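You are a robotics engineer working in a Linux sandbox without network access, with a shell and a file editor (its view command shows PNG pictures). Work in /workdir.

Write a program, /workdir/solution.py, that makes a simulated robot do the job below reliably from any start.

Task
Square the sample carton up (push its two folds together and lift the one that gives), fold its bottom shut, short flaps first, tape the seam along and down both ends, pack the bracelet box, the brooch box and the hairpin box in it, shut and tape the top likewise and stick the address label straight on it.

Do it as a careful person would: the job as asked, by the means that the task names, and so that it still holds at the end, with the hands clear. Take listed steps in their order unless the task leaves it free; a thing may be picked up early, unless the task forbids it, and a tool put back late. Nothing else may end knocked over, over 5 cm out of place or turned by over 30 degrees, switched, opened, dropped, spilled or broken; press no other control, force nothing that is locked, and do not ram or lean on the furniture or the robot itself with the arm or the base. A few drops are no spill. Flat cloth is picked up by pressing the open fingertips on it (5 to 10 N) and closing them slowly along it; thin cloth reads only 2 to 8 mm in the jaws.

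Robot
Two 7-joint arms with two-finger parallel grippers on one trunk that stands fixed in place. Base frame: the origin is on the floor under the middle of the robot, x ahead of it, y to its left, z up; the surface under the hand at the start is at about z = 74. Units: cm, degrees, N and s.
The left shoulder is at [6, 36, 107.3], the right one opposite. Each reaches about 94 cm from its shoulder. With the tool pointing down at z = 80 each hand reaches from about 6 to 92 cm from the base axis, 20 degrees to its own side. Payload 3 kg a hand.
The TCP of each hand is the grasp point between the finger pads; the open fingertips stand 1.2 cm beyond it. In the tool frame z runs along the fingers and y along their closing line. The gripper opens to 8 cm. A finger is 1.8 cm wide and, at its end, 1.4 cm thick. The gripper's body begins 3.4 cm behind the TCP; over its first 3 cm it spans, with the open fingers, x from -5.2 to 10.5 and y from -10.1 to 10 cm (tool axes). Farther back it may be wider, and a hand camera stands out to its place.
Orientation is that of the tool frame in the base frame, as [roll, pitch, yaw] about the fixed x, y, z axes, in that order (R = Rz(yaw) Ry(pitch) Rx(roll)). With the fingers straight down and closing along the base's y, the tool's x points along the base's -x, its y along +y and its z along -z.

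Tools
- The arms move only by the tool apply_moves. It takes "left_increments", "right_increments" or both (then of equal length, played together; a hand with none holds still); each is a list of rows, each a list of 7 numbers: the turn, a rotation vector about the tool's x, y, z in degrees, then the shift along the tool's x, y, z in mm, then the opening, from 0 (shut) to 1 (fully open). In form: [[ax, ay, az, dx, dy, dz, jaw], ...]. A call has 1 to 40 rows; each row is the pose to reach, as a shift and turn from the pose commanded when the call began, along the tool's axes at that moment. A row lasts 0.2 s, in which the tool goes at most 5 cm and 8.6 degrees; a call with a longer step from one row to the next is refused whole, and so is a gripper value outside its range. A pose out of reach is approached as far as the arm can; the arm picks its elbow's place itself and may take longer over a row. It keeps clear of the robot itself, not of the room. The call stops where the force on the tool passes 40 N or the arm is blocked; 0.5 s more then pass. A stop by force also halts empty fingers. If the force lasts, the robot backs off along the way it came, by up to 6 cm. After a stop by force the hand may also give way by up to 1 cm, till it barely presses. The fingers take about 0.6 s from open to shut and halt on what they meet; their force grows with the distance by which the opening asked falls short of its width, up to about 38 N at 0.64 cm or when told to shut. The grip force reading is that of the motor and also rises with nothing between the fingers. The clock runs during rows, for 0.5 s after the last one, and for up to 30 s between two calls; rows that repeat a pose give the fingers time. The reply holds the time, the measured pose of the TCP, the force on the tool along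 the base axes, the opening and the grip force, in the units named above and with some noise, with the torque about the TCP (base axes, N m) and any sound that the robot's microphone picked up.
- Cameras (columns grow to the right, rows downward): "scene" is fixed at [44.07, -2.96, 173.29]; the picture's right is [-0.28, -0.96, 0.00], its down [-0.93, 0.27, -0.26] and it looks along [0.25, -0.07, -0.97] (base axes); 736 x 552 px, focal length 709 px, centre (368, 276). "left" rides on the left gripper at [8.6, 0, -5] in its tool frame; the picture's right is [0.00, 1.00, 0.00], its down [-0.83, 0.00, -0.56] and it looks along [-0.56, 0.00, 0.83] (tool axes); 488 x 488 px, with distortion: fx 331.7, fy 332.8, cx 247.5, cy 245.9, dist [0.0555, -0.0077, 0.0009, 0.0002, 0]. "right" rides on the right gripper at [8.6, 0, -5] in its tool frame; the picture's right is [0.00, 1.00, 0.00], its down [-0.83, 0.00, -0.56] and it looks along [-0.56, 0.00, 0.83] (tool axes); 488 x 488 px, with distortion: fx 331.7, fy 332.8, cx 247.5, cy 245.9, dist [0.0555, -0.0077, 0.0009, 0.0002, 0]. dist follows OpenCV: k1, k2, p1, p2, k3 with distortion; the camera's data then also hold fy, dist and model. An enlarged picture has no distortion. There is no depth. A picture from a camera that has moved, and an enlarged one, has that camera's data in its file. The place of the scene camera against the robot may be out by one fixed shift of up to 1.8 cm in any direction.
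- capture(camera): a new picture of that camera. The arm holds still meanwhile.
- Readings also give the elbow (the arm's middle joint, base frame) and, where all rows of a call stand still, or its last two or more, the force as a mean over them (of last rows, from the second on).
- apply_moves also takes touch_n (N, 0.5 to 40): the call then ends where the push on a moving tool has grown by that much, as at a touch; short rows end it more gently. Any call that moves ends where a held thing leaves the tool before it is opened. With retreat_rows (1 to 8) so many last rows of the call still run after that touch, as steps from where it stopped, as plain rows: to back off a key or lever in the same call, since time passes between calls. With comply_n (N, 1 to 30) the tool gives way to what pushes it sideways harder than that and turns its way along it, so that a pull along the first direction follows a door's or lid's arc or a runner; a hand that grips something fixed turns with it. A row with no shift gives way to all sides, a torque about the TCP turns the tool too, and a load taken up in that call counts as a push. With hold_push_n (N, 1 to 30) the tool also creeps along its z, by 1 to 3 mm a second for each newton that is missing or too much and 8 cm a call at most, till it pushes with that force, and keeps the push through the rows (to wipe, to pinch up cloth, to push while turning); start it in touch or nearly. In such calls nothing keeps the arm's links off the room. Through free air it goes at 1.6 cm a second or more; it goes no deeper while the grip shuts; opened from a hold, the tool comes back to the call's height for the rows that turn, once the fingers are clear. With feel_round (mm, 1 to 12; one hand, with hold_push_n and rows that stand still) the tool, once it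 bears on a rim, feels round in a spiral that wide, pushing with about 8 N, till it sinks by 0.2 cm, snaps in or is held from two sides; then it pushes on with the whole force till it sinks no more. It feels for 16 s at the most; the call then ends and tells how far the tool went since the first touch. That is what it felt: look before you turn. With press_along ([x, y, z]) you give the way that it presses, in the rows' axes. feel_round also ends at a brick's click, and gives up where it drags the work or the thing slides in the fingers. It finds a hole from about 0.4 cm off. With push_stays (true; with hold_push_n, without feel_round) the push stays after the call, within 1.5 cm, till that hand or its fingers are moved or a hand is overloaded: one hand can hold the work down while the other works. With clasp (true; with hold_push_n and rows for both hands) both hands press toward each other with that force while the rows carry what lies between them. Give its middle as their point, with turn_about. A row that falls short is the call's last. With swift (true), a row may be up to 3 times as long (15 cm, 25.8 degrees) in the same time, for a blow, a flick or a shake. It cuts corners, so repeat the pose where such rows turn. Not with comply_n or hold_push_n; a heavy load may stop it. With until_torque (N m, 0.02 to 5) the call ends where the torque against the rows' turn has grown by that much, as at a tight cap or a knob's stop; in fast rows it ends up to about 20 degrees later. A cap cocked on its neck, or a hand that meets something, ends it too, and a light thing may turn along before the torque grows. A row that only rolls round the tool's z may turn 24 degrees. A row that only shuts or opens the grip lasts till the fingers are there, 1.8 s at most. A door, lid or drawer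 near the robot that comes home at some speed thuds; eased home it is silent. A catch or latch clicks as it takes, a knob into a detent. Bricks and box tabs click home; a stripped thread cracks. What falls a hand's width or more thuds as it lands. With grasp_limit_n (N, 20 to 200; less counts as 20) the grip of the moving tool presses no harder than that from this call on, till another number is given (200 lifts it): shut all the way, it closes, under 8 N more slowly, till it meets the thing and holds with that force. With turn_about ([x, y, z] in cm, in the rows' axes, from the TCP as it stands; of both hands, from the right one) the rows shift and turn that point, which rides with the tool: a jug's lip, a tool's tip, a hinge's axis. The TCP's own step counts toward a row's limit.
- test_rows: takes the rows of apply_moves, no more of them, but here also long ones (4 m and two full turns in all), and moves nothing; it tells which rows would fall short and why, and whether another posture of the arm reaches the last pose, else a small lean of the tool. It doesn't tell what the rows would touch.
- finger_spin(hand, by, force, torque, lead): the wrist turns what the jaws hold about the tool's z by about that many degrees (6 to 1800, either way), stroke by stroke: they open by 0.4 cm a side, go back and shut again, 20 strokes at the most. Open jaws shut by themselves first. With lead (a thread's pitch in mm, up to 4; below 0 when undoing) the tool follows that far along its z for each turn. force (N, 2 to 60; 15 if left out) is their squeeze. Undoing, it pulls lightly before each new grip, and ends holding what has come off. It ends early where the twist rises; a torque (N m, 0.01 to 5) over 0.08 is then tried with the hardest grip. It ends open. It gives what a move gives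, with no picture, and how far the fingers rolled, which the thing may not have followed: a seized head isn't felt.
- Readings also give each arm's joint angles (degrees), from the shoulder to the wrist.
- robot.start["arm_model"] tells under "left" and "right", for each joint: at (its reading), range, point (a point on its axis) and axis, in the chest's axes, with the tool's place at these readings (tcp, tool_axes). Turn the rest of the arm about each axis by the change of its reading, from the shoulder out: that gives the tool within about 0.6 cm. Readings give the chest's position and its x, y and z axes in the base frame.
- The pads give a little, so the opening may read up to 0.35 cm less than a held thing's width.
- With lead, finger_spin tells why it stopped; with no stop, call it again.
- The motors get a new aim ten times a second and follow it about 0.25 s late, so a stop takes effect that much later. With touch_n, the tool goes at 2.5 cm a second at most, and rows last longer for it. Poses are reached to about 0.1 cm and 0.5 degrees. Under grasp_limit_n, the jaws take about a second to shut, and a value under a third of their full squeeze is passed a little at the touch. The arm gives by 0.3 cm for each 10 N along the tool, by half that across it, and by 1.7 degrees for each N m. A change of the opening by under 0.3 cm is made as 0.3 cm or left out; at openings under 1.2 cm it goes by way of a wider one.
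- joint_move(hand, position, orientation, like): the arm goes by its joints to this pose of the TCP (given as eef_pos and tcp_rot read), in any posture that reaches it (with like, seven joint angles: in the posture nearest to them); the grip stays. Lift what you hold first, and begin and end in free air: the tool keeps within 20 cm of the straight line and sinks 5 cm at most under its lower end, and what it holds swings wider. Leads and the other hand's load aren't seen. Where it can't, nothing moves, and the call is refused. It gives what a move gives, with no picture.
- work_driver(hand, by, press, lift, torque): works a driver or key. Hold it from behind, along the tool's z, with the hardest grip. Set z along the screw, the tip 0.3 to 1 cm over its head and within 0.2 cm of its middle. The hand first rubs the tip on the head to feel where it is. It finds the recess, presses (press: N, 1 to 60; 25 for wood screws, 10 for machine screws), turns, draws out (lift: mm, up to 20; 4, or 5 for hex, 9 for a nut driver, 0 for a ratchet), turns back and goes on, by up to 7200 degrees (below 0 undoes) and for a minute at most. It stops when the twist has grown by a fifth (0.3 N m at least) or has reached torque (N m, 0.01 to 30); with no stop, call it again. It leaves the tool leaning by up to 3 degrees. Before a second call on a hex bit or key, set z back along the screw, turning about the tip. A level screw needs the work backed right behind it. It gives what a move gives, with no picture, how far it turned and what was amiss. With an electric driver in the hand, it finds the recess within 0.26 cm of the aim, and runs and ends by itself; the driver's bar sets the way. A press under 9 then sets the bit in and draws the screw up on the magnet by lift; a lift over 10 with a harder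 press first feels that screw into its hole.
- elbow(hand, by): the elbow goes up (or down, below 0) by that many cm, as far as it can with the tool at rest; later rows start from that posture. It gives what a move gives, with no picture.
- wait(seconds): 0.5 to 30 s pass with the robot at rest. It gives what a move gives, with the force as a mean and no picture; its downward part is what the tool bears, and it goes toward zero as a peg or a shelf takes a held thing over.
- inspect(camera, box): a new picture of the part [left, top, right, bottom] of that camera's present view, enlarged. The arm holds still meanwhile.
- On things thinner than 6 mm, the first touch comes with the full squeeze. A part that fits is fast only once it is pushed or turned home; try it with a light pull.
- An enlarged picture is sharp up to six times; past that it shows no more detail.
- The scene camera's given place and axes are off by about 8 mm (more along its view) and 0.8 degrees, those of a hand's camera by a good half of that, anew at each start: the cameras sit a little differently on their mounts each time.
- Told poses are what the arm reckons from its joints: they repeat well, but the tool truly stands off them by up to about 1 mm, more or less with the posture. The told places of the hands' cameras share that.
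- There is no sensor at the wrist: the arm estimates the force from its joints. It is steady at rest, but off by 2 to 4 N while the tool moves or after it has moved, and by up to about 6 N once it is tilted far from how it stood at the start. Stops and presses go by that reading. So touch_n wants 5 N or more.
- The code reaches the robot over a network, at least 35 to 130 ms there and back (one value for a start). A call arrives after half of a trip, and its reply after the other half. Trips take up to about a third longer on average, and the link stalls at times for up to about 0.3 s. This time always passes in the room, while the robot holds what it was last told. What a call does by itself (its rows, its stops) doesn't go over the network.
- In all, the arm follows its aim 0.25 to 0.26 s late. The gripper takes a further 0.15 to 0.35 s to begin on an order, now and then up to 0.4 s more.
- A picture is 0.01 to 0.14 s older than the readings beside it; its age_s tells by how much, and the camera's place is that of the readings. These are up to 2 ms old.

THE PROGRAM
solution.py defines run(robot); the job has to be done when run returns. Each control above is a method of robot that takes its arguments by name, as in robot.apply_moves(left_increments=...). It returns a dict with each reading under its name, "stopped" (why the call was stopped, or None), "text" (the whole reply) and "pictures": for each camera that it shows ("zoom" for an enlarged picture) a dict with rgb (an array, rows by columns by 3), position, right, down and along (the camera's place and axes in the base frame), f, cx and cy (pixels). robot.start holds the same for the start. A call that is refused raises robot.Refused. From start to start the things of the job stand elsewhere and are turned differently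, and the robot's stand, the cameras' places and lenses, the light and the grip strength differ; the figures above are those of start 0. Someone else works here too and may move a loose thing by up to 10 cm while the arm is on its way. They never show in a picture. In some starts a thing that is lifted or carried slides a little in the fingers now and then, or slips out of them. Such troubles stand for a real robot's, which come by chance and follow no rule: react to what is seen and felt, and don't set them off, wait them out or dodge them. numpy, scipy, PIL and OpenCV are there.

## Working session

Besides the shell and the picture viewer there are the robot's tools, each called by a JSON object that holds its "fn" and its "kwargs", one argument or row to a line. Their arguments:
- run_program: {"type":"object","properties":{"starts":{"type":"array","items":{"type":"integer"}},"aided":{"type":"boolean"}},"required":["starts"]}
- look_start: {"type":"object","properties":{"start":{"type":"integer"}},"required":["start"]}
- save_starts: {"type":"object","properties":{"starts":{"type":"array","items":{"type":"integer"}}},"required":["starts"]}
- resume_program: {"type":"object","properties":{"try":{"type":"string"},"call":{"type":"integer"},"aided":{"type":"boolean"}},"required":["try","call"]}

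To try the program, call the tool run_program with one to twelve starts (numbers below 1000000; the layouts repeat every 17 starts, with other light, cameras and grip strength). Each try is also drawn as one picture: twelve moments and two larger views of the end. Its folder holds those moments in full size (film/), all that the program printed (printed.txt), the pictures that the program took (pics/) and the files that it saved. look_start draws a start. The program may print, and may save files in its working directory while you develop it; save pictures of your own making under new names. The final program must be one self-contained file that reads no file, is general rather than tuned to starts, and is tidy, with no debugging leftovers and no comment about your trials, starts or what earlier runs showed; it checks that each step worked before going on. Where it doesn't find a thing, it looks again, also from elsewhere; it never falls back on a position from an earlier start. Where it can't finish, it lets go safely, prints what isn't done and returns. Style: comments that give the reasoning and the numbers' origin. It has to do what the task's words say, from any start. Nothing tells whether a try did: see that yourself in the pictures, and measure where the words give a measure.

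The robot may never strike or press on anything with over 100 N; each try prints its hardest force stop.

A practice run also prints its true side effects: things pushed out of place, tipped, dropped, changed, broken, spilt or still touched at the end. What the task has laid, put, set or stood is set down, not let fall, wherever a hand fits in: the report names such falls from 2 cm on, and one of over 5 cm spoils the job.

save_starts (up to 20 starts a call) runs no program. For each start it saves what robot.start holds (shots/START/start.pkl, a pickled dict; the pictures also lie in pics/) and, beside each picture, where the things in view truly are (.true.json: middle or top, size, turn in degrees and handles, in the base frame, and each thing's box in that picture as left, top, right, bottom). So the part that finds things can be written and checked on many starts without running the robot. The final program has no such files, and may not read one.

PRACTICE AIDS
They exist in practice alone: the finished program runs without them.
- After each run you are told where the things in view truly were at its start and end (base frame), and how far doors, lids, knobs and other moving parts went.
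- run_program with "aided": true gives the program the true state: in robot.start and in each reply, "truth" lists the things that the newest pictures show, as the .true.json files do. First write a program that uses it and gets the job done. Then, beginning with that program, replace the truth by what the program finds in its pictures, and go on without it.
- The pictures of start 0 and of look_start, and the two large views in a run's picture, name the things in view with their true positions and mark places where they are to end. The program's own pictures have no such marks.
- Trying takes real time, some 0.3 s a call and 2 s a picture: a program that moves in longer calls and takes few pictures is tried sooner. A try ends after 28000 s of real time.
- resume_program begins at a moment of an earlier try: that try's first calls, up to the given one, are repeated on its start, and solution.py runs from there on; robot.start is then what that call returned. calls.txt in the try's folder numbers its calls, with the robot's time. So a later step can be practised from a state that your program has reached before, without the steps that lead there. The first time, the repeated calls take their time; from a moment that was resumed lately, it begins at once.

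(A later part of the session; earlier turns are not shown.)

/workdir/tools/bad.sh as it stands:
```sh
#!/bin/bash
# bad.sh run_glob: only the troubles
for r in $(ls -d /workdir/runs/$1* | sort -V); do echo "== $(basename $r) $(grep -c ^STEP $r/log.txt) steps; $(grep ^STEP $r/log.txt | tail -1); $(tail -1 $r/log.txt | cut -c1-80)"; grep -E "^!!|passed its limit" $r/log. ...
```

{"fn": "run_program", "kwargs": {
  "starts": [103,104,107,108,113,116,117,118,110],
  "aided": true
}}

```text
start 103: the program ran to its end; ended at 999 s after 438 calls; force stops 0; side effects: none; picture: runs/093_start103/film.png
truly, at the start (base frame, cm): bracelet box middle [63.6, -7.4, 75.6], turned 43.0 degrees; sample carton inside top [56.8, -27.4, 81.8], turned -172.0 degrees; brooch box middle [49.9, 20.5, 75.8], turned -126.0 degrees; hairpin box middle [48.9, 7.1, 75.5], turned 39.0 degrees; address label middle [79.3, 2.9, 81.5], turned -65.0 degrees; sample carton back bottom flap middle [41.3, -25.0, 75.1], turned to 0.0 degrees (shut 90.0, open 0.0); sample carton back wall middle [42.5, -33.6, 75.1], turned to 178.0 degrees (shut 90.0, open 0.0); sample carton front bottom flap middle [56.2, -23.0, 74.2], turned to 0.0 degrees (shut 90.0, open 0.0); sample carton back top flap middle [43.7, -42.1, 75.1], turned to 0.0 degrees (shut 90.0, open 0.0); sample carton left bottom flap middle [59.7, -22.9, 74.8], turned to 0.0 degrees (shut 90.0, open 0.0); sample carton left wall middle [60.8, -31.1, 74.8], turned to 2.0 degrees (shut 90.0, open 0.0); sample carton front top flap middle [58.5, -40.1, 74.2], turned to 0.0 degrees (shut 90.0, open 0.0); sample carton left top flap middle [61.9, -39.3, 74.8], turned to 0.0 degrees (shut 90.0, open 0.0); label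 feeder middle [81.7, 3.9, 77.7], turned -65.0 degrees
truly, at the end (base frame, cm): sample carton middle [49.7, -13.6, 79.0], turned -57.0 degrees; address label middle [46.5, -15.8, 84.0], turned -147.0 degrees; sample carton right top flap middle [47.3, -24.4, 82.9], turned to 97.4 degrees (shut 90.0, open 0.0); sample carton right wall middle [49.5, -27.5, 79.0], turned to 87.4 degrees (shut 90.0, open 0.0); sample carton back top flap middle [40.4, -20.4, 83.8], turned to 90.4 degrees (shut 90.0, open 0.0); sample carton back wall middle [37.2, -22.5, 79.0], turned to 92.6 degrees (shut 90.0, open 0.0); sample carton front top flap middle [46.5, -15.7, 83.8], turned to 90.4 degrees (shut 90.0, open 0.0); sample carton left top flap middle [39.5, -11.8, 83.1], turned to 94.8 degrees (shut 90.0, open 0.0); blue tape gun middle [63.7, -63.4, 76.9], turned -9.0 degrees
truly, parts that move: sample carton back bottom flap turns from 90 (shut) to 0 (open) degrees: 0 at the start, -7 to 90.6 on the way, 90 at the end; sample carton back wall turns from 90 (shut) to 0 (open) degrees: 178 at the start, 72.4 to 178 on the way, 92.6 at the end; sample carton front bottom flap turns from 90 (shut) to 0 (open) degrees: 0 at the start, -0.4 to 90.6 on the way, 90 at the end; sample carton back top flap turns from 90 (shut) to 0 (open) degrees: 0 at the start, -146.1 to 90.5 on the way, 90.4 at the end; sample carton left bottom flap turns from 90 (shut) to 0 (open) degrees: 0 at the start, 0 to 143.3 on the way, 89.7 at the end; sample carton left wall turns from 90 (shut) to 0 (open) degrees: 2 at the start, 2 to 107.6 on the way, 87.4 at the end; sample carton front top flap turns from 90 (shut) to 0 (open) degrees: 0 at the start, -141.9 to 90.5 on the way, 90.4 at the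 end; sample carton left top flap turns from 90 (shut) to 0 (open) degrees: 0 at the start, -1.1 to 154.7 on the way, 94.8 at the end

start 104: the program ran to its end; ended at 1017 s after 427 calls; force stops 0; side effects: none; picture: runs/093_start104/film.png
truly, at the start (base frame, cm): bracelet box middle [69.7, -5.2, 75.6], turned 139.0 degrees; sample carton inside top [70.3, -24.6, 81.8], turned -175.0 degrees; brooch box middle [55.0, -9.6, 75.8], turned 152.0 degrees; hairpin box middle [65.8, 8.3, 75.5], turned 34.0 degrees; address label middle [84.4, -2.1, 81.5], turned -84.0 degrees; sample carton back wall middle [55.8, -30.1, 75.1], turned to 178.0 degrees (shut 90.0, open 0.0); sample carton back top flap middle [56.5, -38.7, 75.1], turned to 0.0 degrees (shut 90.0, open 0.0); sample carton back bottom flap middle [55.0, -21.5, 75.1], turned to 0.0 degrees (shut 90.0, open 0.0); sample carton front top flap middle [71.4, -37.4, 74.2], turned to 0.0 degrees (shut 90.0, open 0.0); sample carton left wall middle [74.2, -28.5, 74.8], turned to 2.0 degrees (shut 90.0, open 0.0); sample carton front bottom flap middle [70.0, -20.2, 74.2], turned to 0.0 degrees (shut 90.0, open 0.0); sample carton left top flap middle [74.9, -36.7, 74.8], turned to 0.0 degrees (shut 90.0, open 0.0); sample carton left bottom flap middle [73.5, -20.3, 74.8], turned to 0.0 degrees (shut 90.0, open 0.0)
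truly, at the end (base frame, cm): sample carton middle [52.6, -10.9, 79.0], turned -59.0 degrees; address label middle [49.3, -13.1, 84.0], turned -149.0 degrees; sample carton right top flap middle [49.8, -21.6, 83.1], turned to 94.9 degrees (shut 90.0, open 0.0); sample carton right wall middle [51.9, -24.8, 79.0], turned to 87.4 degrees (shut 90.0, open 0.0); sample carton back top flap middle [43.0, -17.4, 83.8], turned to 90.3 degrees (shut 90.0, open 0.0); sample carton back wall middle [39.7, -19.4, 79.0], turned to 92.6 degrees (shut 90.0, open 0.0); sample carton front top flap middle [49.3, -12.9, 83.8], turned to 90.5 degrees (shut 90.0, open 0.0); sample carton left top flap middle [42.5, -8.8, 83.0], turned to 96.7 degrees (shut 90.0, open 0.0); blue tape gun middle [65.6, -68.9, 76.9], turned 15.0 degrees
truly, parts that move: sample carton back wall turns from 90 (shut) to 0 (open) degrees: 178 at the start, 72.9 to 178 on the way, 92.6 at the end; sample carton back top flap turns from 90 (shut) to 0 (open) degrees: 0 at the start, -144.6 to 90.5 on the way, 90.3 at the end; sample carton back bottom flap turns from 90 (shut) to 0 (open) degrees: 0 at the start, -6.5 to 90.6 on the way, 90 at the end; sample carton front top flap turns from 90 (shut) to 0 (open) degrees: 0 at the start, -142.7 to 90.5 on the way, 90.5 at the end; sample carton left wall turns from 90 (shut) to 0 (open) degrees: 2 at the start, 2 to 107.1 on the way, 87.4 at the end; sample carton front bottom flap turns from 90 (shut) to 0 (open) degrees: 0 at the start, -0.3 to 90.5 on the way, 90 at the end; sample carton left top flap turns from 90 (shut) to 0 (open) degrees: 0 at the start, -1.2 to 158.4 on the way, 96.7 at the end; sample carton left bottom flap turns from 90 (shut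) to 0 (open) degrees: 0 at the start, 0 to 144.8 on the way, 89.7 at the end

start 107: the program ran to its end; ended at 955 s after 407 calls; force stops 0; side effects: none; picture: runs/093_start107/film.png
truly, at the start (base frame, cm): bracelet box middle [71.6, 7.8, 75.6], turned -147.0 degrees; sample carton inside top [58.5, -19.2, 81.8], turned -71.0 degrees; brooch box middle [57.3, 6.3, 75.8], turned -18.0 degrees; hairpin box middle [60.4, 27.7, 75.5], turned -96.0 degrees; address label middle [82.8, 13.3, 81.5], turned -93.0 degrees; sample carton back bottom flap middle [59.3, -34.8, 75.1], turned to 0.0 degrees (shut 90.0, open 0.0); sample carton back wall middle [67.4, -31.9, 75.1], turned to 178.0 degrees (shut 90.0, open 0.0); sample carton front bottom flap middle [54.3, -20.6, 74.2], turned to 0.0 degrees (shut 90.0, open 0.0); label feeder middle [85.4, 13.2, 77.7], turned -93.0 degrees; sample carton left bottom flap middle [53.5, -17.2, 74.8], turned to 0.0 degrees (shut 90.0, open 0.0); blue tape gun middle [65.4, -52.8, 76.9], turned -8.0 degrees; sample carton back top flap middle [75.6, -29.1, 75.1], turned to 0.0 degrees (shut 90.0, open 0.0); sample carton left wall middle [61.3, -14.5, 74.8], turned to 2.0 degrees (shut 90.0, open 0.0); sample carton front top flap middle [70.6, -14.9, 74.2], turned to 0.0 degrees (shut 90.0, open 0.0); sample carton left top flap middle [69.1, -11.8, 74.8], turned to 0.0 degrees (shut 90.0, open 0.0)
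truly, at the end (base frame, cm): sample carton middle [61.5, -8.9, 79.0], turned -58.0 degrees; address label middle [58.2, -10.9, 84.0], turned -148.0 degrees; sample carton right top flap middle [59.0, -19.5, 83.1], turned to 95.0 degrees (shut 90.0, open 0.0); sample carton back top flap middle [52.1, -15.5, 83.8], turned to 90.4 degrees (shut 90.0, open 0.0); blue tape gun middle [65.4, -52.8, 76.9], turned -9.0 degrees; sample carton right wall middle [61.1, -22.7, 79.0], turned to 87.4 degrees (shut 90.0, open 0.0); sample carton back wall middle [48.8, -17.5, 79.0], turned to 92.6 degrees (shut 90.0, open 0.0); sample carton front top flap middle [58.3, -10.9, 83.8], turned to 90.4 degrees (shut 90.0, open 0.0)
truly, parts that move: sample carton back bottom flap turns from 90 (shut) to 0 (open) degrees: 0 at the start, -6.8 to 90.6 on the way, 90 at the end; sample carton back wall turns from 90 (shut) to 0 (open) degrees: 178 at the start, 72.4 to 178 on the way, 92.6 at the end; sample carton front bottom flap turns from 90 (shut) to 0 (open) degrees: 0 at the start, -0.4 to 90.6 on the way, 90 at the end; sample carton left bottom flap turns from 90 (shut) to 0 (open) degrees: 0 at the start, 0 to 145.5 on the way, 89.7 at the end; sample carton back top flap turns from 90 (shut) to 0 (open) degrees: 0 at the start, -145.5 to 90.5 on the way, 90.4 at the end; sample carton left wall turns from 90 (shut) to 0 (open) degrees: 2 at the start, 2 to 107.6 on the way, 87.4 at the end; sample carton front top flap turns from 90 (shut) to 0 (open) degrees: 0 at the start, -141.7 to 90.4 on the way, 90.4 at the end; sample carton left top flap turns from 90 (shut) to 0 (open) degrees: 0 at the start, -1.1 to 154.3 on the way, 93.8 at the end

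start 108: the program ran to its end; ended at 1848 s after 806 calls; force stops 1, the hardest at 55 N; side effects: none; picture: runs/093_start108/film.png
truly, at the start (base frame, cm): sample carton middle [71.0, -31.8, 74.2], turned -112.0 degrees; bracelet box middle [60.3, -10.1, 75.6], turned -139.0 degrees; sample carton inside top [67.1, -30.3, 81.8], turned -112.0 degrees; brooch box middle [48.7, -9.7, 75.8], turned -76.0 degrees; hairpin box middle [56.6, 13.1, 75.5], turned -44.0 degrees; address label middle [85.1, -3.0, 81.5], turned -95.0 degrees; sample carton back bottom flap middle [57.5, -42.6, 75.1], turned to 0.0 degrees (shut 90.0, open 0.0); sample carton back wall middle [65.5, -45.8, 75.1], turned to 178.0 degrees (shut 90.0, open 0.0); sample carton front bottom flap middle [63.0, -28.7, 74.2], turned to 0.0 degrees (shut 90.0, open 0.0); sample carton left bottom flap middle [64.6, -25.5, 74.8], turned to 0.0 degrees (shut 90.0, open 0.0); label feeder middle [87.7, -3.2, 77.7], turned -95.0 degrees; sample carton back top flap middle [73.6, -48.9, 75.1], turned to 0.0 degrees (shut 90.0, open 0.0); sample carton left wall middle [72.3, -28.6, 74.8], turned to 2.0 degrees (shut 90.0, open 0.0); sample carton front top flap middle [79.1, -35.0, 74.2], turned to 0.0 degrees (shut 90.0, open 0.0); sample carton left top flap middle [80.0, -31.6, 74.8], turned to 0.0 degrees (shut 90.0, open 0.0)
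truly, at the end (base frame, cm): sample carton middle [61.7, -10.3, 79.0], turned -58.0 degrees; address label middle [85.1, -3.0, 81.5], turned -95.0 degrees; blue tape gun middle [49.7, -55.7, 82.7], turned -119.0 degrees; sample carton front top flap middle [58.4, -12.3, 83.8], turned to 90.4 degrees (shut 90.0, open 0.0); sample carton left top flap middle [51.6, -8.3, 83.2], turned to 93.8 degrees (shut 90.0, open 0.0); sample carton left wall middle [49.4, -5.2, 79.0], turned to 87.4 degrees (shut 90.0, open 0.0); sample carton right top flap middle [59.2, -21.0, 83.1], turned to 95.5 degrees (shut 90.0, open 0.0); sample carton right wall middle [61.3, -24.1, 79.0], turned to 87.4 degrees (shut 90.0, open 0.0); sample carton back top flap middle [52.3, -17.0, 83.8], turned to 90.4 degrees (shut 90.0, open 0.0); label feeder middle [87.7, -3.2, 77.7], turned -95.0 degrees; leaflet middle [97.5, -35.0, 87.3], turned -86.0 degrees
truly, parts that move: sample carton back bottom flap turns from 90 (shut) to 0 (open) degrees: 0 at the start, -7 to 90.6 on the way, 90 at the end; sample carton back wall turns from 90 (shut) to 0 (open) degrees: 178 at the start, 73.6 to 178 on the way, 92.6 at the end; sample carton front bottom flap turns from 90 (shut) to 0 (open) degrees: 0 at the start, -0.3 to 90.6 on the way, 90 at the end; sample carton left bottom flap turns from 90 (shut) to 0 (open) degrees: 0 at the start, 0 to 143.3 on the way, 89.7 at the end; sample carton back top flap turns from 90 (shut) to 0 (open) degrees: 0 at the start, -145.1 to 90.5 on the way, 90.4 at the end; sample carton left wall turns from 90 (shut) to 0 (open) degrees: 2 at the start, 2 to 106.4 on the way, 87.4 at the end; sample carton front top flap turns from 90 (shut) to 0 (open)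 degrees: 0 at the start, -142.9 to 90.4 on the way, 90.4 at the end; sample carton left top flap turns from 90 (shut) to 0 (open) degrees: 0 at the start, -1.1 to 154.4 on the way, 93.8 at the end
Setback: stopped in row 6 (right hand): the held thing left the tool; the commanded pose is now the measured one
Setback: stopped in row 11 (right hand): the held thing left the tool; the commanded pose is now the measured one
Setback: stopped in row 12 (right hand): the held thing left the tool; the commanded pose is now the measured one
Setback: stopped in row 16 (right hand): the held thing left the tool; the commanded pose is now the measured one
Setback: stopped in row 34 (right hand): the force on the tool passed its limit at 55 N (the readings are from after the stop); the commanded pose is now the measured one
Setback: the tape gun is not to be seen
Setback: the tape gun is not to be seen

start 113: the program ran to its end; ended at 1071 s after 463 calls; force stops 0; side effects: none; picture: runs/093_start113/film.png
truly, at the start (base frame, cm): sample carton middle [76.6, -21.5, 74.2], turned -99.0 degrees; bracelet box middle [74.1, -0.4, 75.6], turned -32.0 degrees; sample carton inside top [72.4, -20.9, 81.8], turned -99.0 degrees; brooch box middle [62.7, -3.1, 75.8], turned 94.0 degrees; hairpin box middle [73.9, 14.4, 75.5], turned -169.0 degrees; address label middle [88.4, 9.3, 81.5], turned -98.0 degrees; sample carton back bottom flap middle [65.8, -35.1, 75.1], turned to 0.0 degrees (shut 90.0, open 0.0); sample carton right bottom flap middle [65.6, -38.6, 74.4], turned to -0.0 degrees (shut 90.0, open 0.0); sample carton front bottom flap middle [68.0, -20.2, 74.2], turned to 0.0 degrees (shut 90.0, open 0.0); sample carton left bottom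 flap middle [69.0, -16.8, 74.8], turned to 0.0 degrees (shut 90.0, open 0.0); sample carton back wall middle [74.3, -36.4, 75.1], turned to 178.0 degrees (shut 90.0, open 0.0); sample carton left wall middle [77.1, -18.1, 74.8], turned to 2.0 degrees (shut 90.0, open 0.0); label feeder middle [91.0, 8.9, 77.7], turned -98.0 degrees; sample carton back top flap middle [82.8, -37.7, 75.1], turned to 0.0 degrees (shut 90.0, open 0.0); sample carton front top flap middle [85.1, -22.8, 74.2], turned to 0.0 degrees (shut 90.0, open 0.0); sample carton left top flap middle [85.2, -19.3, 74.8], turned to 0.0 degrees (shut 90.0, open 0.0)
truly, at the end (base frame, cm): sample carton middle [61.6, -9.7, 79.0], turned -59.0 degrees; address label middle [58.6, -11.9, 84.0], turned -149.0 degrees; sample carton right top flap middle [58.9, -20.4, 83.2], turned to 93.9 degrees (shut 90.0, open 0.0); sample carton back top flap middle [52.1, -16.2, 83.8], turned to 90.3 degrees (shut 90.0, open 0.0); sample carton right wall middle [61.0, -23.5, 79.0], turned to 87.4 degrees (shut 90.0, open 0.0); sample carton back wall middle [48.8, -18.2, 79.0], turned to 92.6 degrees (shut 90.0, open 0.0); sample carton front top flap middle [58.4, -11.7, 83.8], turned to 90.5 degrees (shut 90.0, open 0.0); sample carton back bottom flap middle [52.1, -16.2, 74.2], turned to 90.0 degrees (shut 90.0, open 0.0)
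truly, parts that move: sample carton back bottom flap turns from 90 (shut) to 0 (open) degrees: 0 at the start, -6.7 to 90.6 on the way, 90 at the end; sample carton right bottom flap turns from 90 (shut) to 0 (open) degrees: -0 at the start, -0 to 162.1 on the way, 89.9 at the end; sample carton front bottom flap turns from 90 (shut) to 0 (open) degrees: 0 at the start, -0.4 to 90.5 on the way, 90 at the end; sample carton left bottom flap turns from 90 (shut) to 0 (open) degrees: 0 at the start, 0 to 146 on the way, 89.7 at the end; sample carton back wall turns from 90 (shut) to 0 (open) degrees: 178 at the start, 72.7 to 178 on the way, 92.6 at the end; sample carton left wall turns from 90 (shut) to 0 (open) degrees: 2 at the start, 2 to 107.3 on the way, 87.4 at the end; sample carton back top flap turns from 90 (shut) to 0 (open) degrees: 0 at the start, -144.5 to 90.5 on the way, 90.3 at the end; sample carton front top flap turns from 90 (shut) to 0 (open) degrees: 0 at the start, -142.3 to 90.5 on the way, 90.5 at the end
Setback: stopped in row 10 (right hand): the held thing left the tool; the commanded pose is now the measured one

start 116: the program ran to its end; ended at 926 s after 397 calls; force stops 0; side effects: none; picture: runs/093_start116/film.png
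truly, at the start (base frame, cm): sample carton middle [60.2, -18.6, 74.2], turned -101.0 degrees; bracelet box middle [52.6, 10.9, 75.6], turned -41.0 degrees; sample carton inside top [56.1, -17.9, 81.8], turned -101.0 degrees; brooch box middle [64.7, -0.6, 75.8], turned 37.0 degrees; hairpin box middle [59.0, 26.7, 75.5], turned 178.0 degrees; address label middle [80.5, 9.7, 81.5], turned -108.0 degrees; sample carton back wall middle [57.5, -33.4, 75.1], turned to 178.0 degrees (shut 90.0, open 0.0); sample carton left wall middle [60.9, -15.2, 74.8], turned to 2.0 degrees (shut 90.0, open 0.0); sample carton front bottom flap middle [51.8, -17.0, 74.2], turned to 0.0 degrees (shut 90.0, open 0.0); sample carton back bottom flap middle [49.0, -31.8, 75.1], turned to 0.0 degrees (shut 90.0, open 0.0); sample carton left bottom flap middle [52.8, -13.7, 74.8], turned to 0.0 degrees (shut 90.0, open 0.0); sample carton front top flap middle [68.7, -20.2, 74.2], turned to 0.0 degrees (shut 90.0, open 0.0); sample carton back top flap middle [65.9, -35.0, 75.1], turned to 0.0 degrees (shut 90.0, open 0.0); sample carton left top flap middle [69.0, -16.7, 74.8], turned to 0.0 degrees (shut 90.0, open 0.0); label feeder middle [82.9, 8.9, 77.7], turned -108.0 degrees; leaflet middle [91.2, -31.1, 87.3], turned -92.0 degrees
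truly, at the end (base frame, cm): sample carton middle [60.7, -10.8, 79.0], turned -58.0 degrees; address label middle [57.8, -12.9, 84.0], turned -148.0 degrees; sample carton right top flap middle [58.2, -21.5, 83.1], turned to 94.3 degrees (shut 90.0, open 0.0); sample carton back top flap middle [51.3, -17.5, 83.8], turned to 90.3 degrees (shut 90.0, open 0.0); blue tape gun middle [63.2, -55.5, 76.9], turned 7.0 degrees; sample carton right wall middle [60.4, -24.6, 79.0], turned to 87.4 degrees (shut 90.0, open 0.0); sample carton back wall middle [48.1, -19.5, 79.0], turned to 92.6 degrees (shut 90.0, open 0.0); sample carton front top flap middle [57.5, -12.8, 83.8], turned to 90.4 degrees (shut 90.0, open 0.0); sample carton left top flap middle [50.6, -8.8, 83.0], turned to 95.7 degrees (shut 90.0, open 0.0)
truly, parts that move: sample carton back wall turns from 90 (shut) to 0 (open) degrees: 178 at the start, 72.3 to 178 on the way, 92.6 at the end; sample carton left wall turns from 90 (shut) to 0 (open) degrees: 2 at the start, 2 to 107.7 on the way, 87.4 at the end; sample carton front bottom flap turns from 90 (shut) to 0 (open) degrees: 0 at the start, -0.3 to 90.5 on the way, 90 at the end; sample carton back bottom flap turns from 90 (shut) to 0 (open) degrees: 0 at the start, -6.7 to 90.6 on the way, 90 at the end; sample carton left bottom flap turns from 90 (shut) to 0 (open) degrees: 0 at the start, 0 to 146.9 on the way, 89.7 at the end; sample carton front top flap turns from 90 (shut) to 0 (open) degrees: 0 at the start, -141.4 to 90.5 on the way, 90.4 at the end; sample carton back top flap turns from 90 (shut) to 0 (open) degrees: 0 at the start, -145.7 to 90.4 on the way, 90.3 at the end; sample carton left top flap turns from 90 (shut)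 to 0 (open) degrees: 0 at the start, -1 to 157.3 on the way, 95.7 at the end

start 117: the program ran to its end; ended at 778 s after 361 calls; force stops 1, the hardest at 56 N; side effects: none; picture: runs/093_start117/film.png
truly, at the start (base frame, cm): sample carton middle [68.3, -8.3, 74.2], turned -91.0 degrees; bracelet box middle [71.2, 10.9, 75.6], turned -99.0 degrees; sample carton inside top [64.1, -8.2, 81.8], turned -91.0 degrees; brooch box middle [53.4, 9.0, 75.8], turned -12.0 degrees; hairpin box middle [68.7, 27.9, 75.5], turned 110.0 degrees; address label middle [86.0, 8.8, 81.5], turned -74.0 degrees; sample carton back bottom flap middle [59.4, -23.1, 75.1], turned to 0.0 degrees (shut 90.0, open 0.0); sample carton back wall middle [68.0, -23.3, 75.1], turned to 178.0 degrees (shut 90.0, open 0.0); sample carton right bottom flap middle [59.7, -26.6, 74.4], turned to -0.0 degrees (shut 90.0, open 0.0); sample carton right wall middle [68.0, -26.8, 74.4], turned to 2.0 degrees (shut 90.0, open 0.0); sample carton back top flap middle [76.7, -23.4, 75.1], turned to 0.0 degrees (shut 90.0, open 0.0); sample carton right top flap middle [76.2, -26.9, 74.4], turned to -0.0 degrees (shut 90.0, open 0.0); sample carton front bottom flap middle [59.7, -8.1, 74.2], turned to 0.0 degrees (shut 90.0, open 0.0); sample carton left bottom flap middle [60.1, -4.6, 74.8], turned to 0.0 degrees (shut 90.0, open 0.0); blue tape gun middle [70.3, -54.0, 76.9], turned 24.0 degrees; sample carton left wall middle [68.3, -4.8, 74.8], turned to 2.0 degrees (shut 90.0, open 0.0)
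truly, at the end (base frame, cm): sample carton middle [47.9, -15.7, 86.4], turned -58.0 degrees; bracelet box middle [49.9, 30.0, 75.6], turned -90.0 degrees; brooch box middle [39.9, 22.1, 75.8], turned 45.0 degrees; hairpin box middle [68.7, 27.9, 75.5], turned 110.0 degrees; address label middle [86.0, 8.8, 81.5], turned -74.0 degrees; sample carton back bottom flap middle [58.7, -9.7, 93.5], turned to 53.5 degrees (shut 90.0, open 0.0); sample carton left bottom flap middle [50.5, -5.7, 90.2], turned to 99.9 degrees (shut 90.0, open 0.0); sample carton back wall middle [61.3, -8.1, 86.4], turned to 92.6 degrees (shut 90.0, open 0.0); sample carton left wall middle [48.7, -2.4, 86.4], turned to 87.4 degrees (shut 90.0, open 0.0); sample carton front bottom flap middle [50.5, -14.1, 93.5], turned to 53.5 degrees (shut 90.0, open 0.0); blue tape gun middle [49.8, -55.9, 82.7], turned -120.0 degrees; sample carton right bottom flap middle [58.7, -18.1, 90.1], turned to 100.9 degrees (shut 90.0, open 0.0); sample carton right wall middle [60.6, -21.4, 86.4], turned to 87.4 degrees (shut 90.0, open 0.0); sample carton back top flap middle [61.2, -8.1, 77.8], turned to 1.2 degrees (shut 90.0, open 0.0); sample carton left top flap middle [48.7, -2.3, 78.2], turned to -1.0 degrees (shut 90.0, open 0.0); label feeder middle [88.5, 9.5, 77.7], turned -74.0 degrees
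truly, parts that move: sample carton back bottom flap turns from 90 (shut) to 0 (open) degrees: 0 at the start, -6.9 to 90.6 on the way, 53.5 at the end; sample carton back wall turns from 90 (shut) to 0 (open) degrees: 178 at the start, 72.9 to 178 on the way, 92.6 at the end; sample carton right bottom flap turns from 90 (shut) to 0 (open) degrees: -0 at the start, -0.1 to 163.8 on the way, 100.9 at the end; sample carton right wall turns from 90 (shut) to 0 (open) degrees: 2 at the start, 2 to 107.1 on the way, 87.4 at the end; sample carton back top flap turns from 90 (shut) to 0 (open) degrees: 0 at the start, -1 to 1.3 on the way, 1.2 at the end; sample carton right top flap turns from 90 (shut) to 0 (open) degrees: -0 at the start, -0.4 to 0.2 on the way, -0.4 at the end; sample carton front bottom flap turns from 90 (shut) to 0 (open) degrees: 0 at the start, -0.2 to 90.6 on the way, 53.5 at the end; sample carton left bottom flap turns from 90 (shut) to 0 (open) degrees: 0 at the start, 0 to 145.8 on the way, 99.9 at the end
Setback: stopped in row 8 (right hand): the held thing left the tool; the commanded pose is now the measured one
Setback: stopped in row 34 (right hand): the force on the tool passed its limit at 56 N (the readings are from after the stop); the commanded pose is now the measured one
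Setback: the tape gun is not to be seen
Setback: the tape gun is not to be seen
Setback: the tape gun is not to be seen
Setback: the tape gun is not to be seen
Setback: the tape gun is not to be seen

start 118: the program ran to its end; ended at 997 s after 439 calls; force stops 0; side effects: none; picture: runs/093_start118/film.png
truly, at the start (base frame, cm): sample carton middle [69.8, -32.6, 74.2], turned -108.0 degrees; bracelet box middle [57.3, -14.4, 75.6], turned 70.0 degrees; sample carton inside top [65.8, -31.3, 81.8], turned -108.0 degrees; brooch box middle [69.8, -8.7, 75.8], turned -6.0 degrees; hairpin box middle [68.8, 7.2, 75.5], turned 11.0 degrees; address label middle [81.8, -0.3, 81.5], turned -86.0 degrees; sample carton back bottom flap middle [57.0, -44.3, 75.1], turned to 0.0 degrees (shut 90.0, open 0.0); sample carton right bottom flap middle [56.3, -47.7, 74.4], turned to -0.0 degrees (shut 90.0, open 0.0); sample carton front bottom flap middle [61.6, -30.0, 74.2], turned to 0.0 degrees (shut 90.0, open 0.0); sample carton left bottom flap middle [63.0, -26.8, 74.8], turned to 0.0 degrees (shut 90.0, open 0.0); sample carton back wall middle [65.2, -46.9, 75.1], turned to 178.0 degrees (shut 90.0, open 0.0); sample carton left wall middle [70.8, -29.3, 74.8], turned to 2.0 degrees (shut 90.0, open 0.0); label feeder middle [84.4, -0.2, 77.7], turned -86.0 degrees; sample carton back top flap middle [73.5, -49.5, 75.1], turned to 0.0 degrees (shut 90.0, open 0.0)
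truly, at the end (base frame, cm): sample carton middle [57.5, -17.7, 79.0], turned -57.0 degrees; address label middle [54.5, -20.1, 84.0], turned -147.0 degrees; sample carton right top flap middle [55.1, -28.5, 83.1], turned to 94.7 degrees (shut 90.0, open 0.0); sample carton back top flap middle [48.2, -24.5, 83.8], turned to 90.3 degrees (shut 90.0, open 0.0); sample carton right wall middle [57.3, -31.6, 79.0], turned to 87.4 degrees (shut 90.0, open 0.0); sample carton back wall middle [45.0, -26.6, 79.0], turned to 92.6 degrees (shut 90.0, open 0.0); sample carton front top flap middle [54.3, -19.8, 83.8], turned to 90.4 degrees (shut 90.0, open 0.0); sample carton left top flap middle [47.4, -15.9, 83.0], turned to 95.7 degrees (shut 90.0, open 0.0); sample carton left wall middle [45.2, -12.8, 79.0], turned to 87.4 degrees (shut 90.0, open 0.0); blue tape gun middle [65.3, -65.7, 76.9], turned -20.0 degrees
truly, parts that move: sample carton back bottom flap turns from 90 (shut) to 0 (open) degrees: 0 at the start, -7.1 to 90.7 on the way, 90 at the end; sample carton right bottom flap turns from 90 (shut) to 0 (open) degrees: -0 at the start, -0 to 166.4 on the way, 89.9 at the end; sample carton front bottom flap turns from 90 (shut) to 0 (open) degrees: 0 at the start, -0.4 to 90.6 on the way, 90 at the end; sample carton left bottom flap turns from 90 (shut) to 0 (open) degrees: 0 at the start, 0 to 140.7 on the way, 89.7 at the end; sample carton back wall turns from 90 (shut) to 0 (open) degrees: 178 at the start, 72.4 to 178 on the way, 92.6 at the end; sample carton left wall turns from 90 (shut) to 0 (open) degrees: 2 at the start, 2 to 107.6 on the way, 87.4 at the end; sample carton back top flap turns from 90 (shut) to 0 (open) degrees: 0 at the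 start, -145.2 to 90.4 on the way, 90.3 at the end; sample carton right wall turns from 90 (shut) to 0 (open) degrees: 2 at the start, 2 to 107.6 on the way, 87.4 at the end

start 110: the program ran to its end; ended at 4005 s after 1743 calls; force stops 3, the hardest at 40 N; side effects: none; picture: runs/093_start110/film.png
truly, at the start (base frame, cm): sample carton middle [57.3, -29.7, 74.2], turned -55.0 degrees; bracelet box middle [47.2, -10.7, 75.6], turned 102.0 degrees; sample carton inside top [53.8, -32.1, 81.8], turned -55.0 degrees; brooch box middle [65.1, 2.0, 75.8], turned 123.0 degrees; hairpin box middle [50.5, -0.1, 75.5], turned 126.0 degrees; address label middle [77.3, 0.7, 81.5], turned -115.0 degrees; sample carton back bottom flap middle [58.7, -47.0, 75.1], turned to 0.0 degrees (shut 90.0, open 0.0); label feeder middle [79.7, -0.4, 77.7], turned -115.0 degrees; sample carton front bottom flap middle [50.2, -34.7, 74.2], turned to 0.0 degrees (shut 90.0, open 0.0); sample carton back wall middle [65.8, -42.0, 75.1], turned to 178.0 degrees (shut 90.0, open 0.0); sample carton left bottom flap middle [48.5, -31.6, 74.8], turned to 0.0 degrees (shut 90.0, open 0.0); blue tape gun middle [57.6, -73.8, 76.9], turned 6.0 degrees; sample carton left wall middle [55.3, -26.9, 74.8], turned to 2.0 degrees (shut 90.0, open 0.0); sample carton left top flap middle [62.0, -22.1, 74.8], turned to 0.0 degrees (shut 90.0, open 0.0); sample carton back top flap middle [72.9, -37.1, 75.1], turned to 0.0 degrees (shut 90.0, open 0.0); sample carton front top flap middle [64.4, -24.8, 74.2], turned to 0.0 degrees (shut 90.0, open 0.0)
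truly, at the end (base frame, cm): sample carton middle [62.0, -11.3, 79.0], turned -56.0 degrees; address label middle [59.1, -13.6, 84.0], turned -146.0 degrees; sample carton back top flap middle [52.8, -18.3, 83.8], turned to 90.4 degrees (shut 90.0, open 0.0); sample carton right top flap middle [59.8, -22.1, 83.0], turned to 96.2 degrees (shut 90.0, open 0.0); sample carton back wall middle [49.6, -20.4, 79.0], turned to 92.6 degrees (shut 90.0, open 0.0); sample carton right wall middle [62.0, -25.2, 79.0], turned to 87.4 degrees (shut 90.0, open 0.0); sample carton front top flap middle [58.9, -13.4, 83.8], turned to 90.5 degrees (shut 90.0, open 0.0); sample carton left top flap middle [51.8, -9.6, 83.0], turned to 96.6 degrees (shut 90.0, open 0.0); blue tape gun middle [57.4, -73.8, 76.9], turned 5.0 degrees
truly, parts that move: sample carton back bottom flap turns from 90 (shut) to 0 (open) degrees: 0 at the start, -7 to 90.7 on the way, 90 at the end; sample carton front bottom flap turns from 90 (shut) to 0 (open) degrees: 0 at the start, -0.4 to 90.6 on the way, 90 at the end; sample carton back wall turns from 90 (shut) to 0 (open) degrees: 178 at the start, 72.9 to 178 on the way, 92.6 at the end; sample carton left bottom flap turns from 90 (shut) to 0 (open) degrees: 0 at the start, 0 to 149.5 on the way, 89.7 at the end; sample carton left wall turns from 90 (shut) to 0 (open) degrees: 2 at the start, 2 to 107.1 on the way, 87.4 at the end; sample carton left top flap turns from 90 (shut) to 0 (open) degrees: 0 at the start, -1.1 to 160.5 on the way, 96.6 at the end; sample carton back top flap turns from 90 (shut) to 0 (open) degrees: 0 at the start, -144.8 to 90.5 on the way, 90.4 at the end; sample carton front top flap turns from 90 (shut) to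 0 (open) degrees: 0 at the start, -141 to 90.5 on the way, 90.5 at the end
Setback: stopped in row 16 (right hand): the held thing left the tool; the commanded pose is now the measured one
Setback: stopped in row 1 (right hand): the force on the tool passed its limit at 40 N (the readings are from after the stop); the commanded pose is now the measured one
Setback: stopped in row 5 (right hand): the force on the tool passed its limit at 40 N (the readings are from after the stop); the commanded pose is now the measured one
Setback: stopped in row 3 (right hand): the force on the tool passed its limit at 40 N (the readings are from after the stop); the commanded pose is now the measured one
Setback: stopped in row 3 (right hand): the held thing left the tool; the commanded pose is now the measured one
Setback: the left hand fell short of its pose
```

```bash
cd /workdir; tools/bad.sh 093 170 16
```

```text
== 093_start103 17 steps; STEP 16 stick_label call 400; DONE 438 []
== 093_start104 17 steps; STEP 16 stick_label call 389; DONE 427 []
== 093_start107 16 steps; STEP 15 stick_label call 368; DONE 406 []
== 093_start108 25 steps; STEP 24 right_gun call 740; HALT 805
!! SETBACK #162 stopped in row 6 (right hand): the held thing left the tool; the commanded pose is now the measured one tape_seam:1705 carry_gun:1584
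!! unseen the carton is not to be seen e0.17 c0.11 #191
!! unseen the carton is not to be seen e0.07 c0.20 #191
!! SETBACK #263 stopped in row 11 (right hand): the held thing left the tool; the commanded pose is now the measured one tape_seam:1735 lay_gun:1590
!! unseen the carton is not to be seen e0.17 c0.11 #292
!! unseen the carton is not to be seen e0.06 c0.27 #292
!! SETBACK #507 stopped in row 12 (right hand): the held thing left the tool; the commanded pose is now the measured one tape_seam:1735 lay_gun:1590
!! SETBACK #647 stopped in row 16 (right hand): the held thing left the tool; the commanded pose is now the measured one tape_seam:1705 carry_gun:1584
!! gun [82.3 -31.0] [-90 -21 -170] err[-0.1 1.1] -0.3 e0.48 c0.69 
#752 a R[53.3 -50.1 93.5] F[0 -1 7] w3.8/38 in row 34 (right hand): the force on the tool passed its limit at 55 N (the readings are from after th
!! SETBACK #752 stopped in row 34 (right hand): the force on the tool passed its limit at 55 N (the readings are from after the stop); the commanded pose is right_gun:165
!! unseen the tape gun is not to be seen e0.10 c0.36 #780
!! SETBACK #780 the tape gun is not to be seen take_stock:1006 gun:884
!! unseen the tape gun is not to be seen e0.15 c0.46 #805
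!! SETBACK #805 the tape gun is not to be seen take_stock:1006 gun:884
== 093_start110 60 steps; STEP 59 stick_label call 1704; DONE 1742 []
!! SETBACK #205 stopped in row 16 (right hand): the held thing left the tool; the commanded pose is now the measured one tape_seam:1735 lay_gun:1590
!! unseen the carton is not to be seen e0.10 c0.05 #234
!! unseen the carton is not to be seen e0.06 c0.03 #234
!! unseen the carton is not to be seen e0.10 c0.05 #266
!! unseen the carton is not to be seen e0.06 c0.03 #266
!! unseen the carton is not to be seen e0.09 c0.05 #298
!! unseen the carton is not to be seen e0.06 c0.03 #298
!! unseen the carton is not to be seen e0.10 c0.04 #330
!! unseen the carton is not to be seen e0.07 c0.03 #330
!! unseen the carton is not to be seen e0.09 c0.04 #362
!! unseen the carton is not to be seen e0.06 c0.03 #362
!! unseen the carton is not to be seen e0.09 c0.05 #394
!! unseen the carton is not to be seen e0.06 c0.02 #394
!! unseen the carton is not to be seen e0.09 c0.05 #426
!! unseen the carton is not to be seen e0.06 c0.04 #426
!! unseen the carton is not to be seen e0.09 c0.04 #458
== 093_start113 17 steps; STEP 16 stick_label call 424; DONE 462 []
!! SETBACK #326 stopped in row 10 (right hand): the held thing left the tool; the commanded pose is now the measured one tape_seam:1705 carry_gun:1584
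== 093_start116 15 steps; STEP 14 stick_label call 358; DONE 396 []
== 093_start117 10 steps; STEP 9 right_gun call 220; HALT 361
!! SETBACK #160 stopped in row 8 (right hand): the held thing left the tool; the commanded pose is now the measured one tape_seam:1706 go:224
!! unseen the carton is not to be seen e0.11 c0.07 #187
!! unseen the carton is not to be seen e0.13 c0.06 #187
!! unseen the carton is not to be seen e0.10 c0.07 #220
!! unseen the carton is not to be seen e0.13 c0.05 #220
#233 a R[53.3 -50.1 93.3] F[1 2 7] w3.9/38 in row 34 (right hand): the force on the tool passed its limit at 56 N (the readings are from after th
!! SETBACK #233 stopped in row 34 (right hand): the force on the tool passed its limit at 56 N (the readings are from after the stop); the commanded pose is right_gun:165
!! unseen the tape gun is not to be seen e0.08 c0.29 #261
!! SETBACK #261 the tape gun is not to be seen take_stock:1006 gun:884
!! unseen the tape gun is not to be seen e0.13 c0.41 #286
!! SETBACK #286 the tape gun is not to be seen take_stock:1006 gun:884
!! unseen the tape gun is not to be seen e0.11 c0.48 #311
!! SETBACK #311 the tape gun is not to be seen take_stock:1006 gun:884
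!! unseen the tape gun is not to be seen e0.09 c0.27 #336
!! SETBACK #336 the tape gun is not to be seen take_stock:1006 gun:884
!! unseen the tape gun is not to be seen e0.13 c0.41 #361
== 093_start118 17 steps; STEP 16 stick_label call 400; DONE 438 []
```

```bash
cd /workdir && sed -n '/STEP 9 right_gun/,/#240/p' runs/093_start117/log.txt | cut -c1-220; grep -E "true gun|   gun \[" runs/093_start117/log.txt | head; grep -B12 "SETBACK #160" runs/093_start117/log.txt | cut -c1-200
```

```text
STEP 9 right_gun call 220
#221 j L[45.0 42.0 108.0] F[1 -0 1] w8.0 q[-8 -27 -0 145 0 62 -9] el139 
#222 a R[70.0 -49.0 109.7] F[-1 -0 -1] w8.0 
#223 j R[66.7 -61.1 109.8] F[-1 -0 -2] w8.0 q[-26 21 2 86 9 77 -112] el134 
#224 a R[66.8 -61.1 89.9] F[-2 -1 1] w4.8 
#225 a R[66.7 -61.0 86.9] F[-1 -0 -1] w4.8 
   gun [67.0 -57.8] [180 -4 85] err[-0.0 -0.0] -0.4 e0.65 c1.00 tilt176 
#227 a R[66.7 -61.2 80.4] F[-1 -0 0] w4.8 
#228 a R[66.7 -61.2 77.0] F[-1 0 0] w4.8 
#229 a R[66.7 -61.2 75.9] F[-1 -1 -1] w4.8 
#230 a R[66.7 -61.2 75.9] F[-1 -1 -1] w2.2/38 
#231 a R[66.7 -61.2 105.5] F[0 -0 -5] w2.2/38 
#  moved blue tape gun [69.7 -48.7 76.7] y84 (#230) -> [69.2 -53.6 95.4] y84 t128
#232 a R[68.6 -55.3 105.5] F[-2 0 -5] w2.2/38 
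#  moved blue tape gun [69.2 -53.6 95.4] y84 (#231) -> [61.8 -50.9 95.4] y160 t128
#233 a R[53.3 -50.1 93.3] F[1 2 7] w3.9/38 in row 34 (right hand): the force on the tool passed its limit at 56 N (the readings are from after th
#  moved blue tape gun [61.8 -50.9 95.4] y160 (#232) -> [50.1 -55.6 82.8] y-121 t90
!! SETBACK #233 stopped in row 34 (right hand): the force on the tool passed its limit at 56 N (the readings are from after the stop); the commanded pose is right_gun:1659 go:224
#234 a L[45.0 42.0 108.0] F[1 1 0] w8.0 
#235 a R[53.2 -50.1 92.9] F[-0 -1 2] w5.9 
#236 a R[52.4 -49.5 96.7] F[0 0 -1] w5.9 
#237 a R[52.2 -50.0 109.5] F[0 0 -1] w5.9 
#238 a L[45.0 42.0 110.0] F[-1 1 1] w8.0 
#239 a L[45.1 42.0 113.9] F[1 0 0] w8.0 R[52.1 -50.1 113.5] F[-1 -2 -2] w5.9 
#240 j R[46.0 -61.0 114.0] F[-1 -1 0] w5.9 q[-36 -16 3 125 1 70 67] el140 
   gun [62.4 -59.3] [0 0 24] err[-0.0 0.2] 0.3 e0.70 c0.93 
   gun [62.4 -59.3] [0 0 24] err[-0.0 0.1] 0.4 e0.83 c1.00 
   true gun [83.4 -59.3 77.2] [-90 -21 112] 
   gun [83.5 -59.0] [-90 -21 113] err[0.2 0.1] 1.0 e0.63 c0.94 
   true gun [67.0 -57.8 76.1] [177 -3 85] 
   gun [67.0 -57.7] [180 -4 85] err[0.1 -0.0] -0.3 e0.26 c0.69 tilt176 
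   gun [67.0 -57.8] [180 -4 85] err[-0.0 -0.0] -0.4 e0.65 c1.00 tilt176 
   true gun [52.3 -51.6 90.8] [-90 48 -120] 
   true gun [52.3 -51.6 90.8] [-90 48 -120] 
   true gun [52.3 -51.6 90.8] [-90 48 -120] 
#153 a R[67.2 -57.1 77.0] F[-1 -0 5] w2.2/38 
#154 a R[67.3 -57.1 81.2] F[-1 1 -5] w2.2/38 
#  moved blue tape gun [70.2 -53.9 77.0] y24 (#153) -> [70.3 -53.9 81.2] y24 t1
#155 a R[57.0 -57.1 89.8] F[0 -1 -4] w2.2/38 
#  moved blue tape gun [70.3 -53.9 81.2] y24 (#154) -> [59.5 -54.1 87.9] y24 t28
#156 e R[57.0 -57.1 89.9] F[-1 0 -4] w2.2/38 q[-97 80 90 120 -82 85 -182] el113 
#157 a R[57.9 -51.9 92.0] F[-1 -1 -6] w2.2/38 
#  moved blue tape gun [59.5 -54.1 87.9] y24 (#156) -> [59.0 -55.5 89.5] y-102 t36
#158 e R[58.0 -52.0 91.9] F[-2 -1 -5] w2.2/38 q[-96 81 92 121 -75 82 -53] el113 
#159 a R[68.4 -33.7 97.6] F[-0 -1 -5] w2.2/38 
#  moved blue tape gun [59.0 -55.5 89.5] y-102 (#158) -> [69.5 -35.1 93.6] y15 t90
#160 a R[65.2 -28.9 110.2] F[-0 0 -2] w0.0/30 in row 8 (right hand): the held thing left the tool; the commanded pose is now the measured one heard: thud
!! SETBACK #160 stopped in row 8 (right hand): the held thing left the tool; the commanded pose is now the measured one tape_seam:1706 go:224
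```

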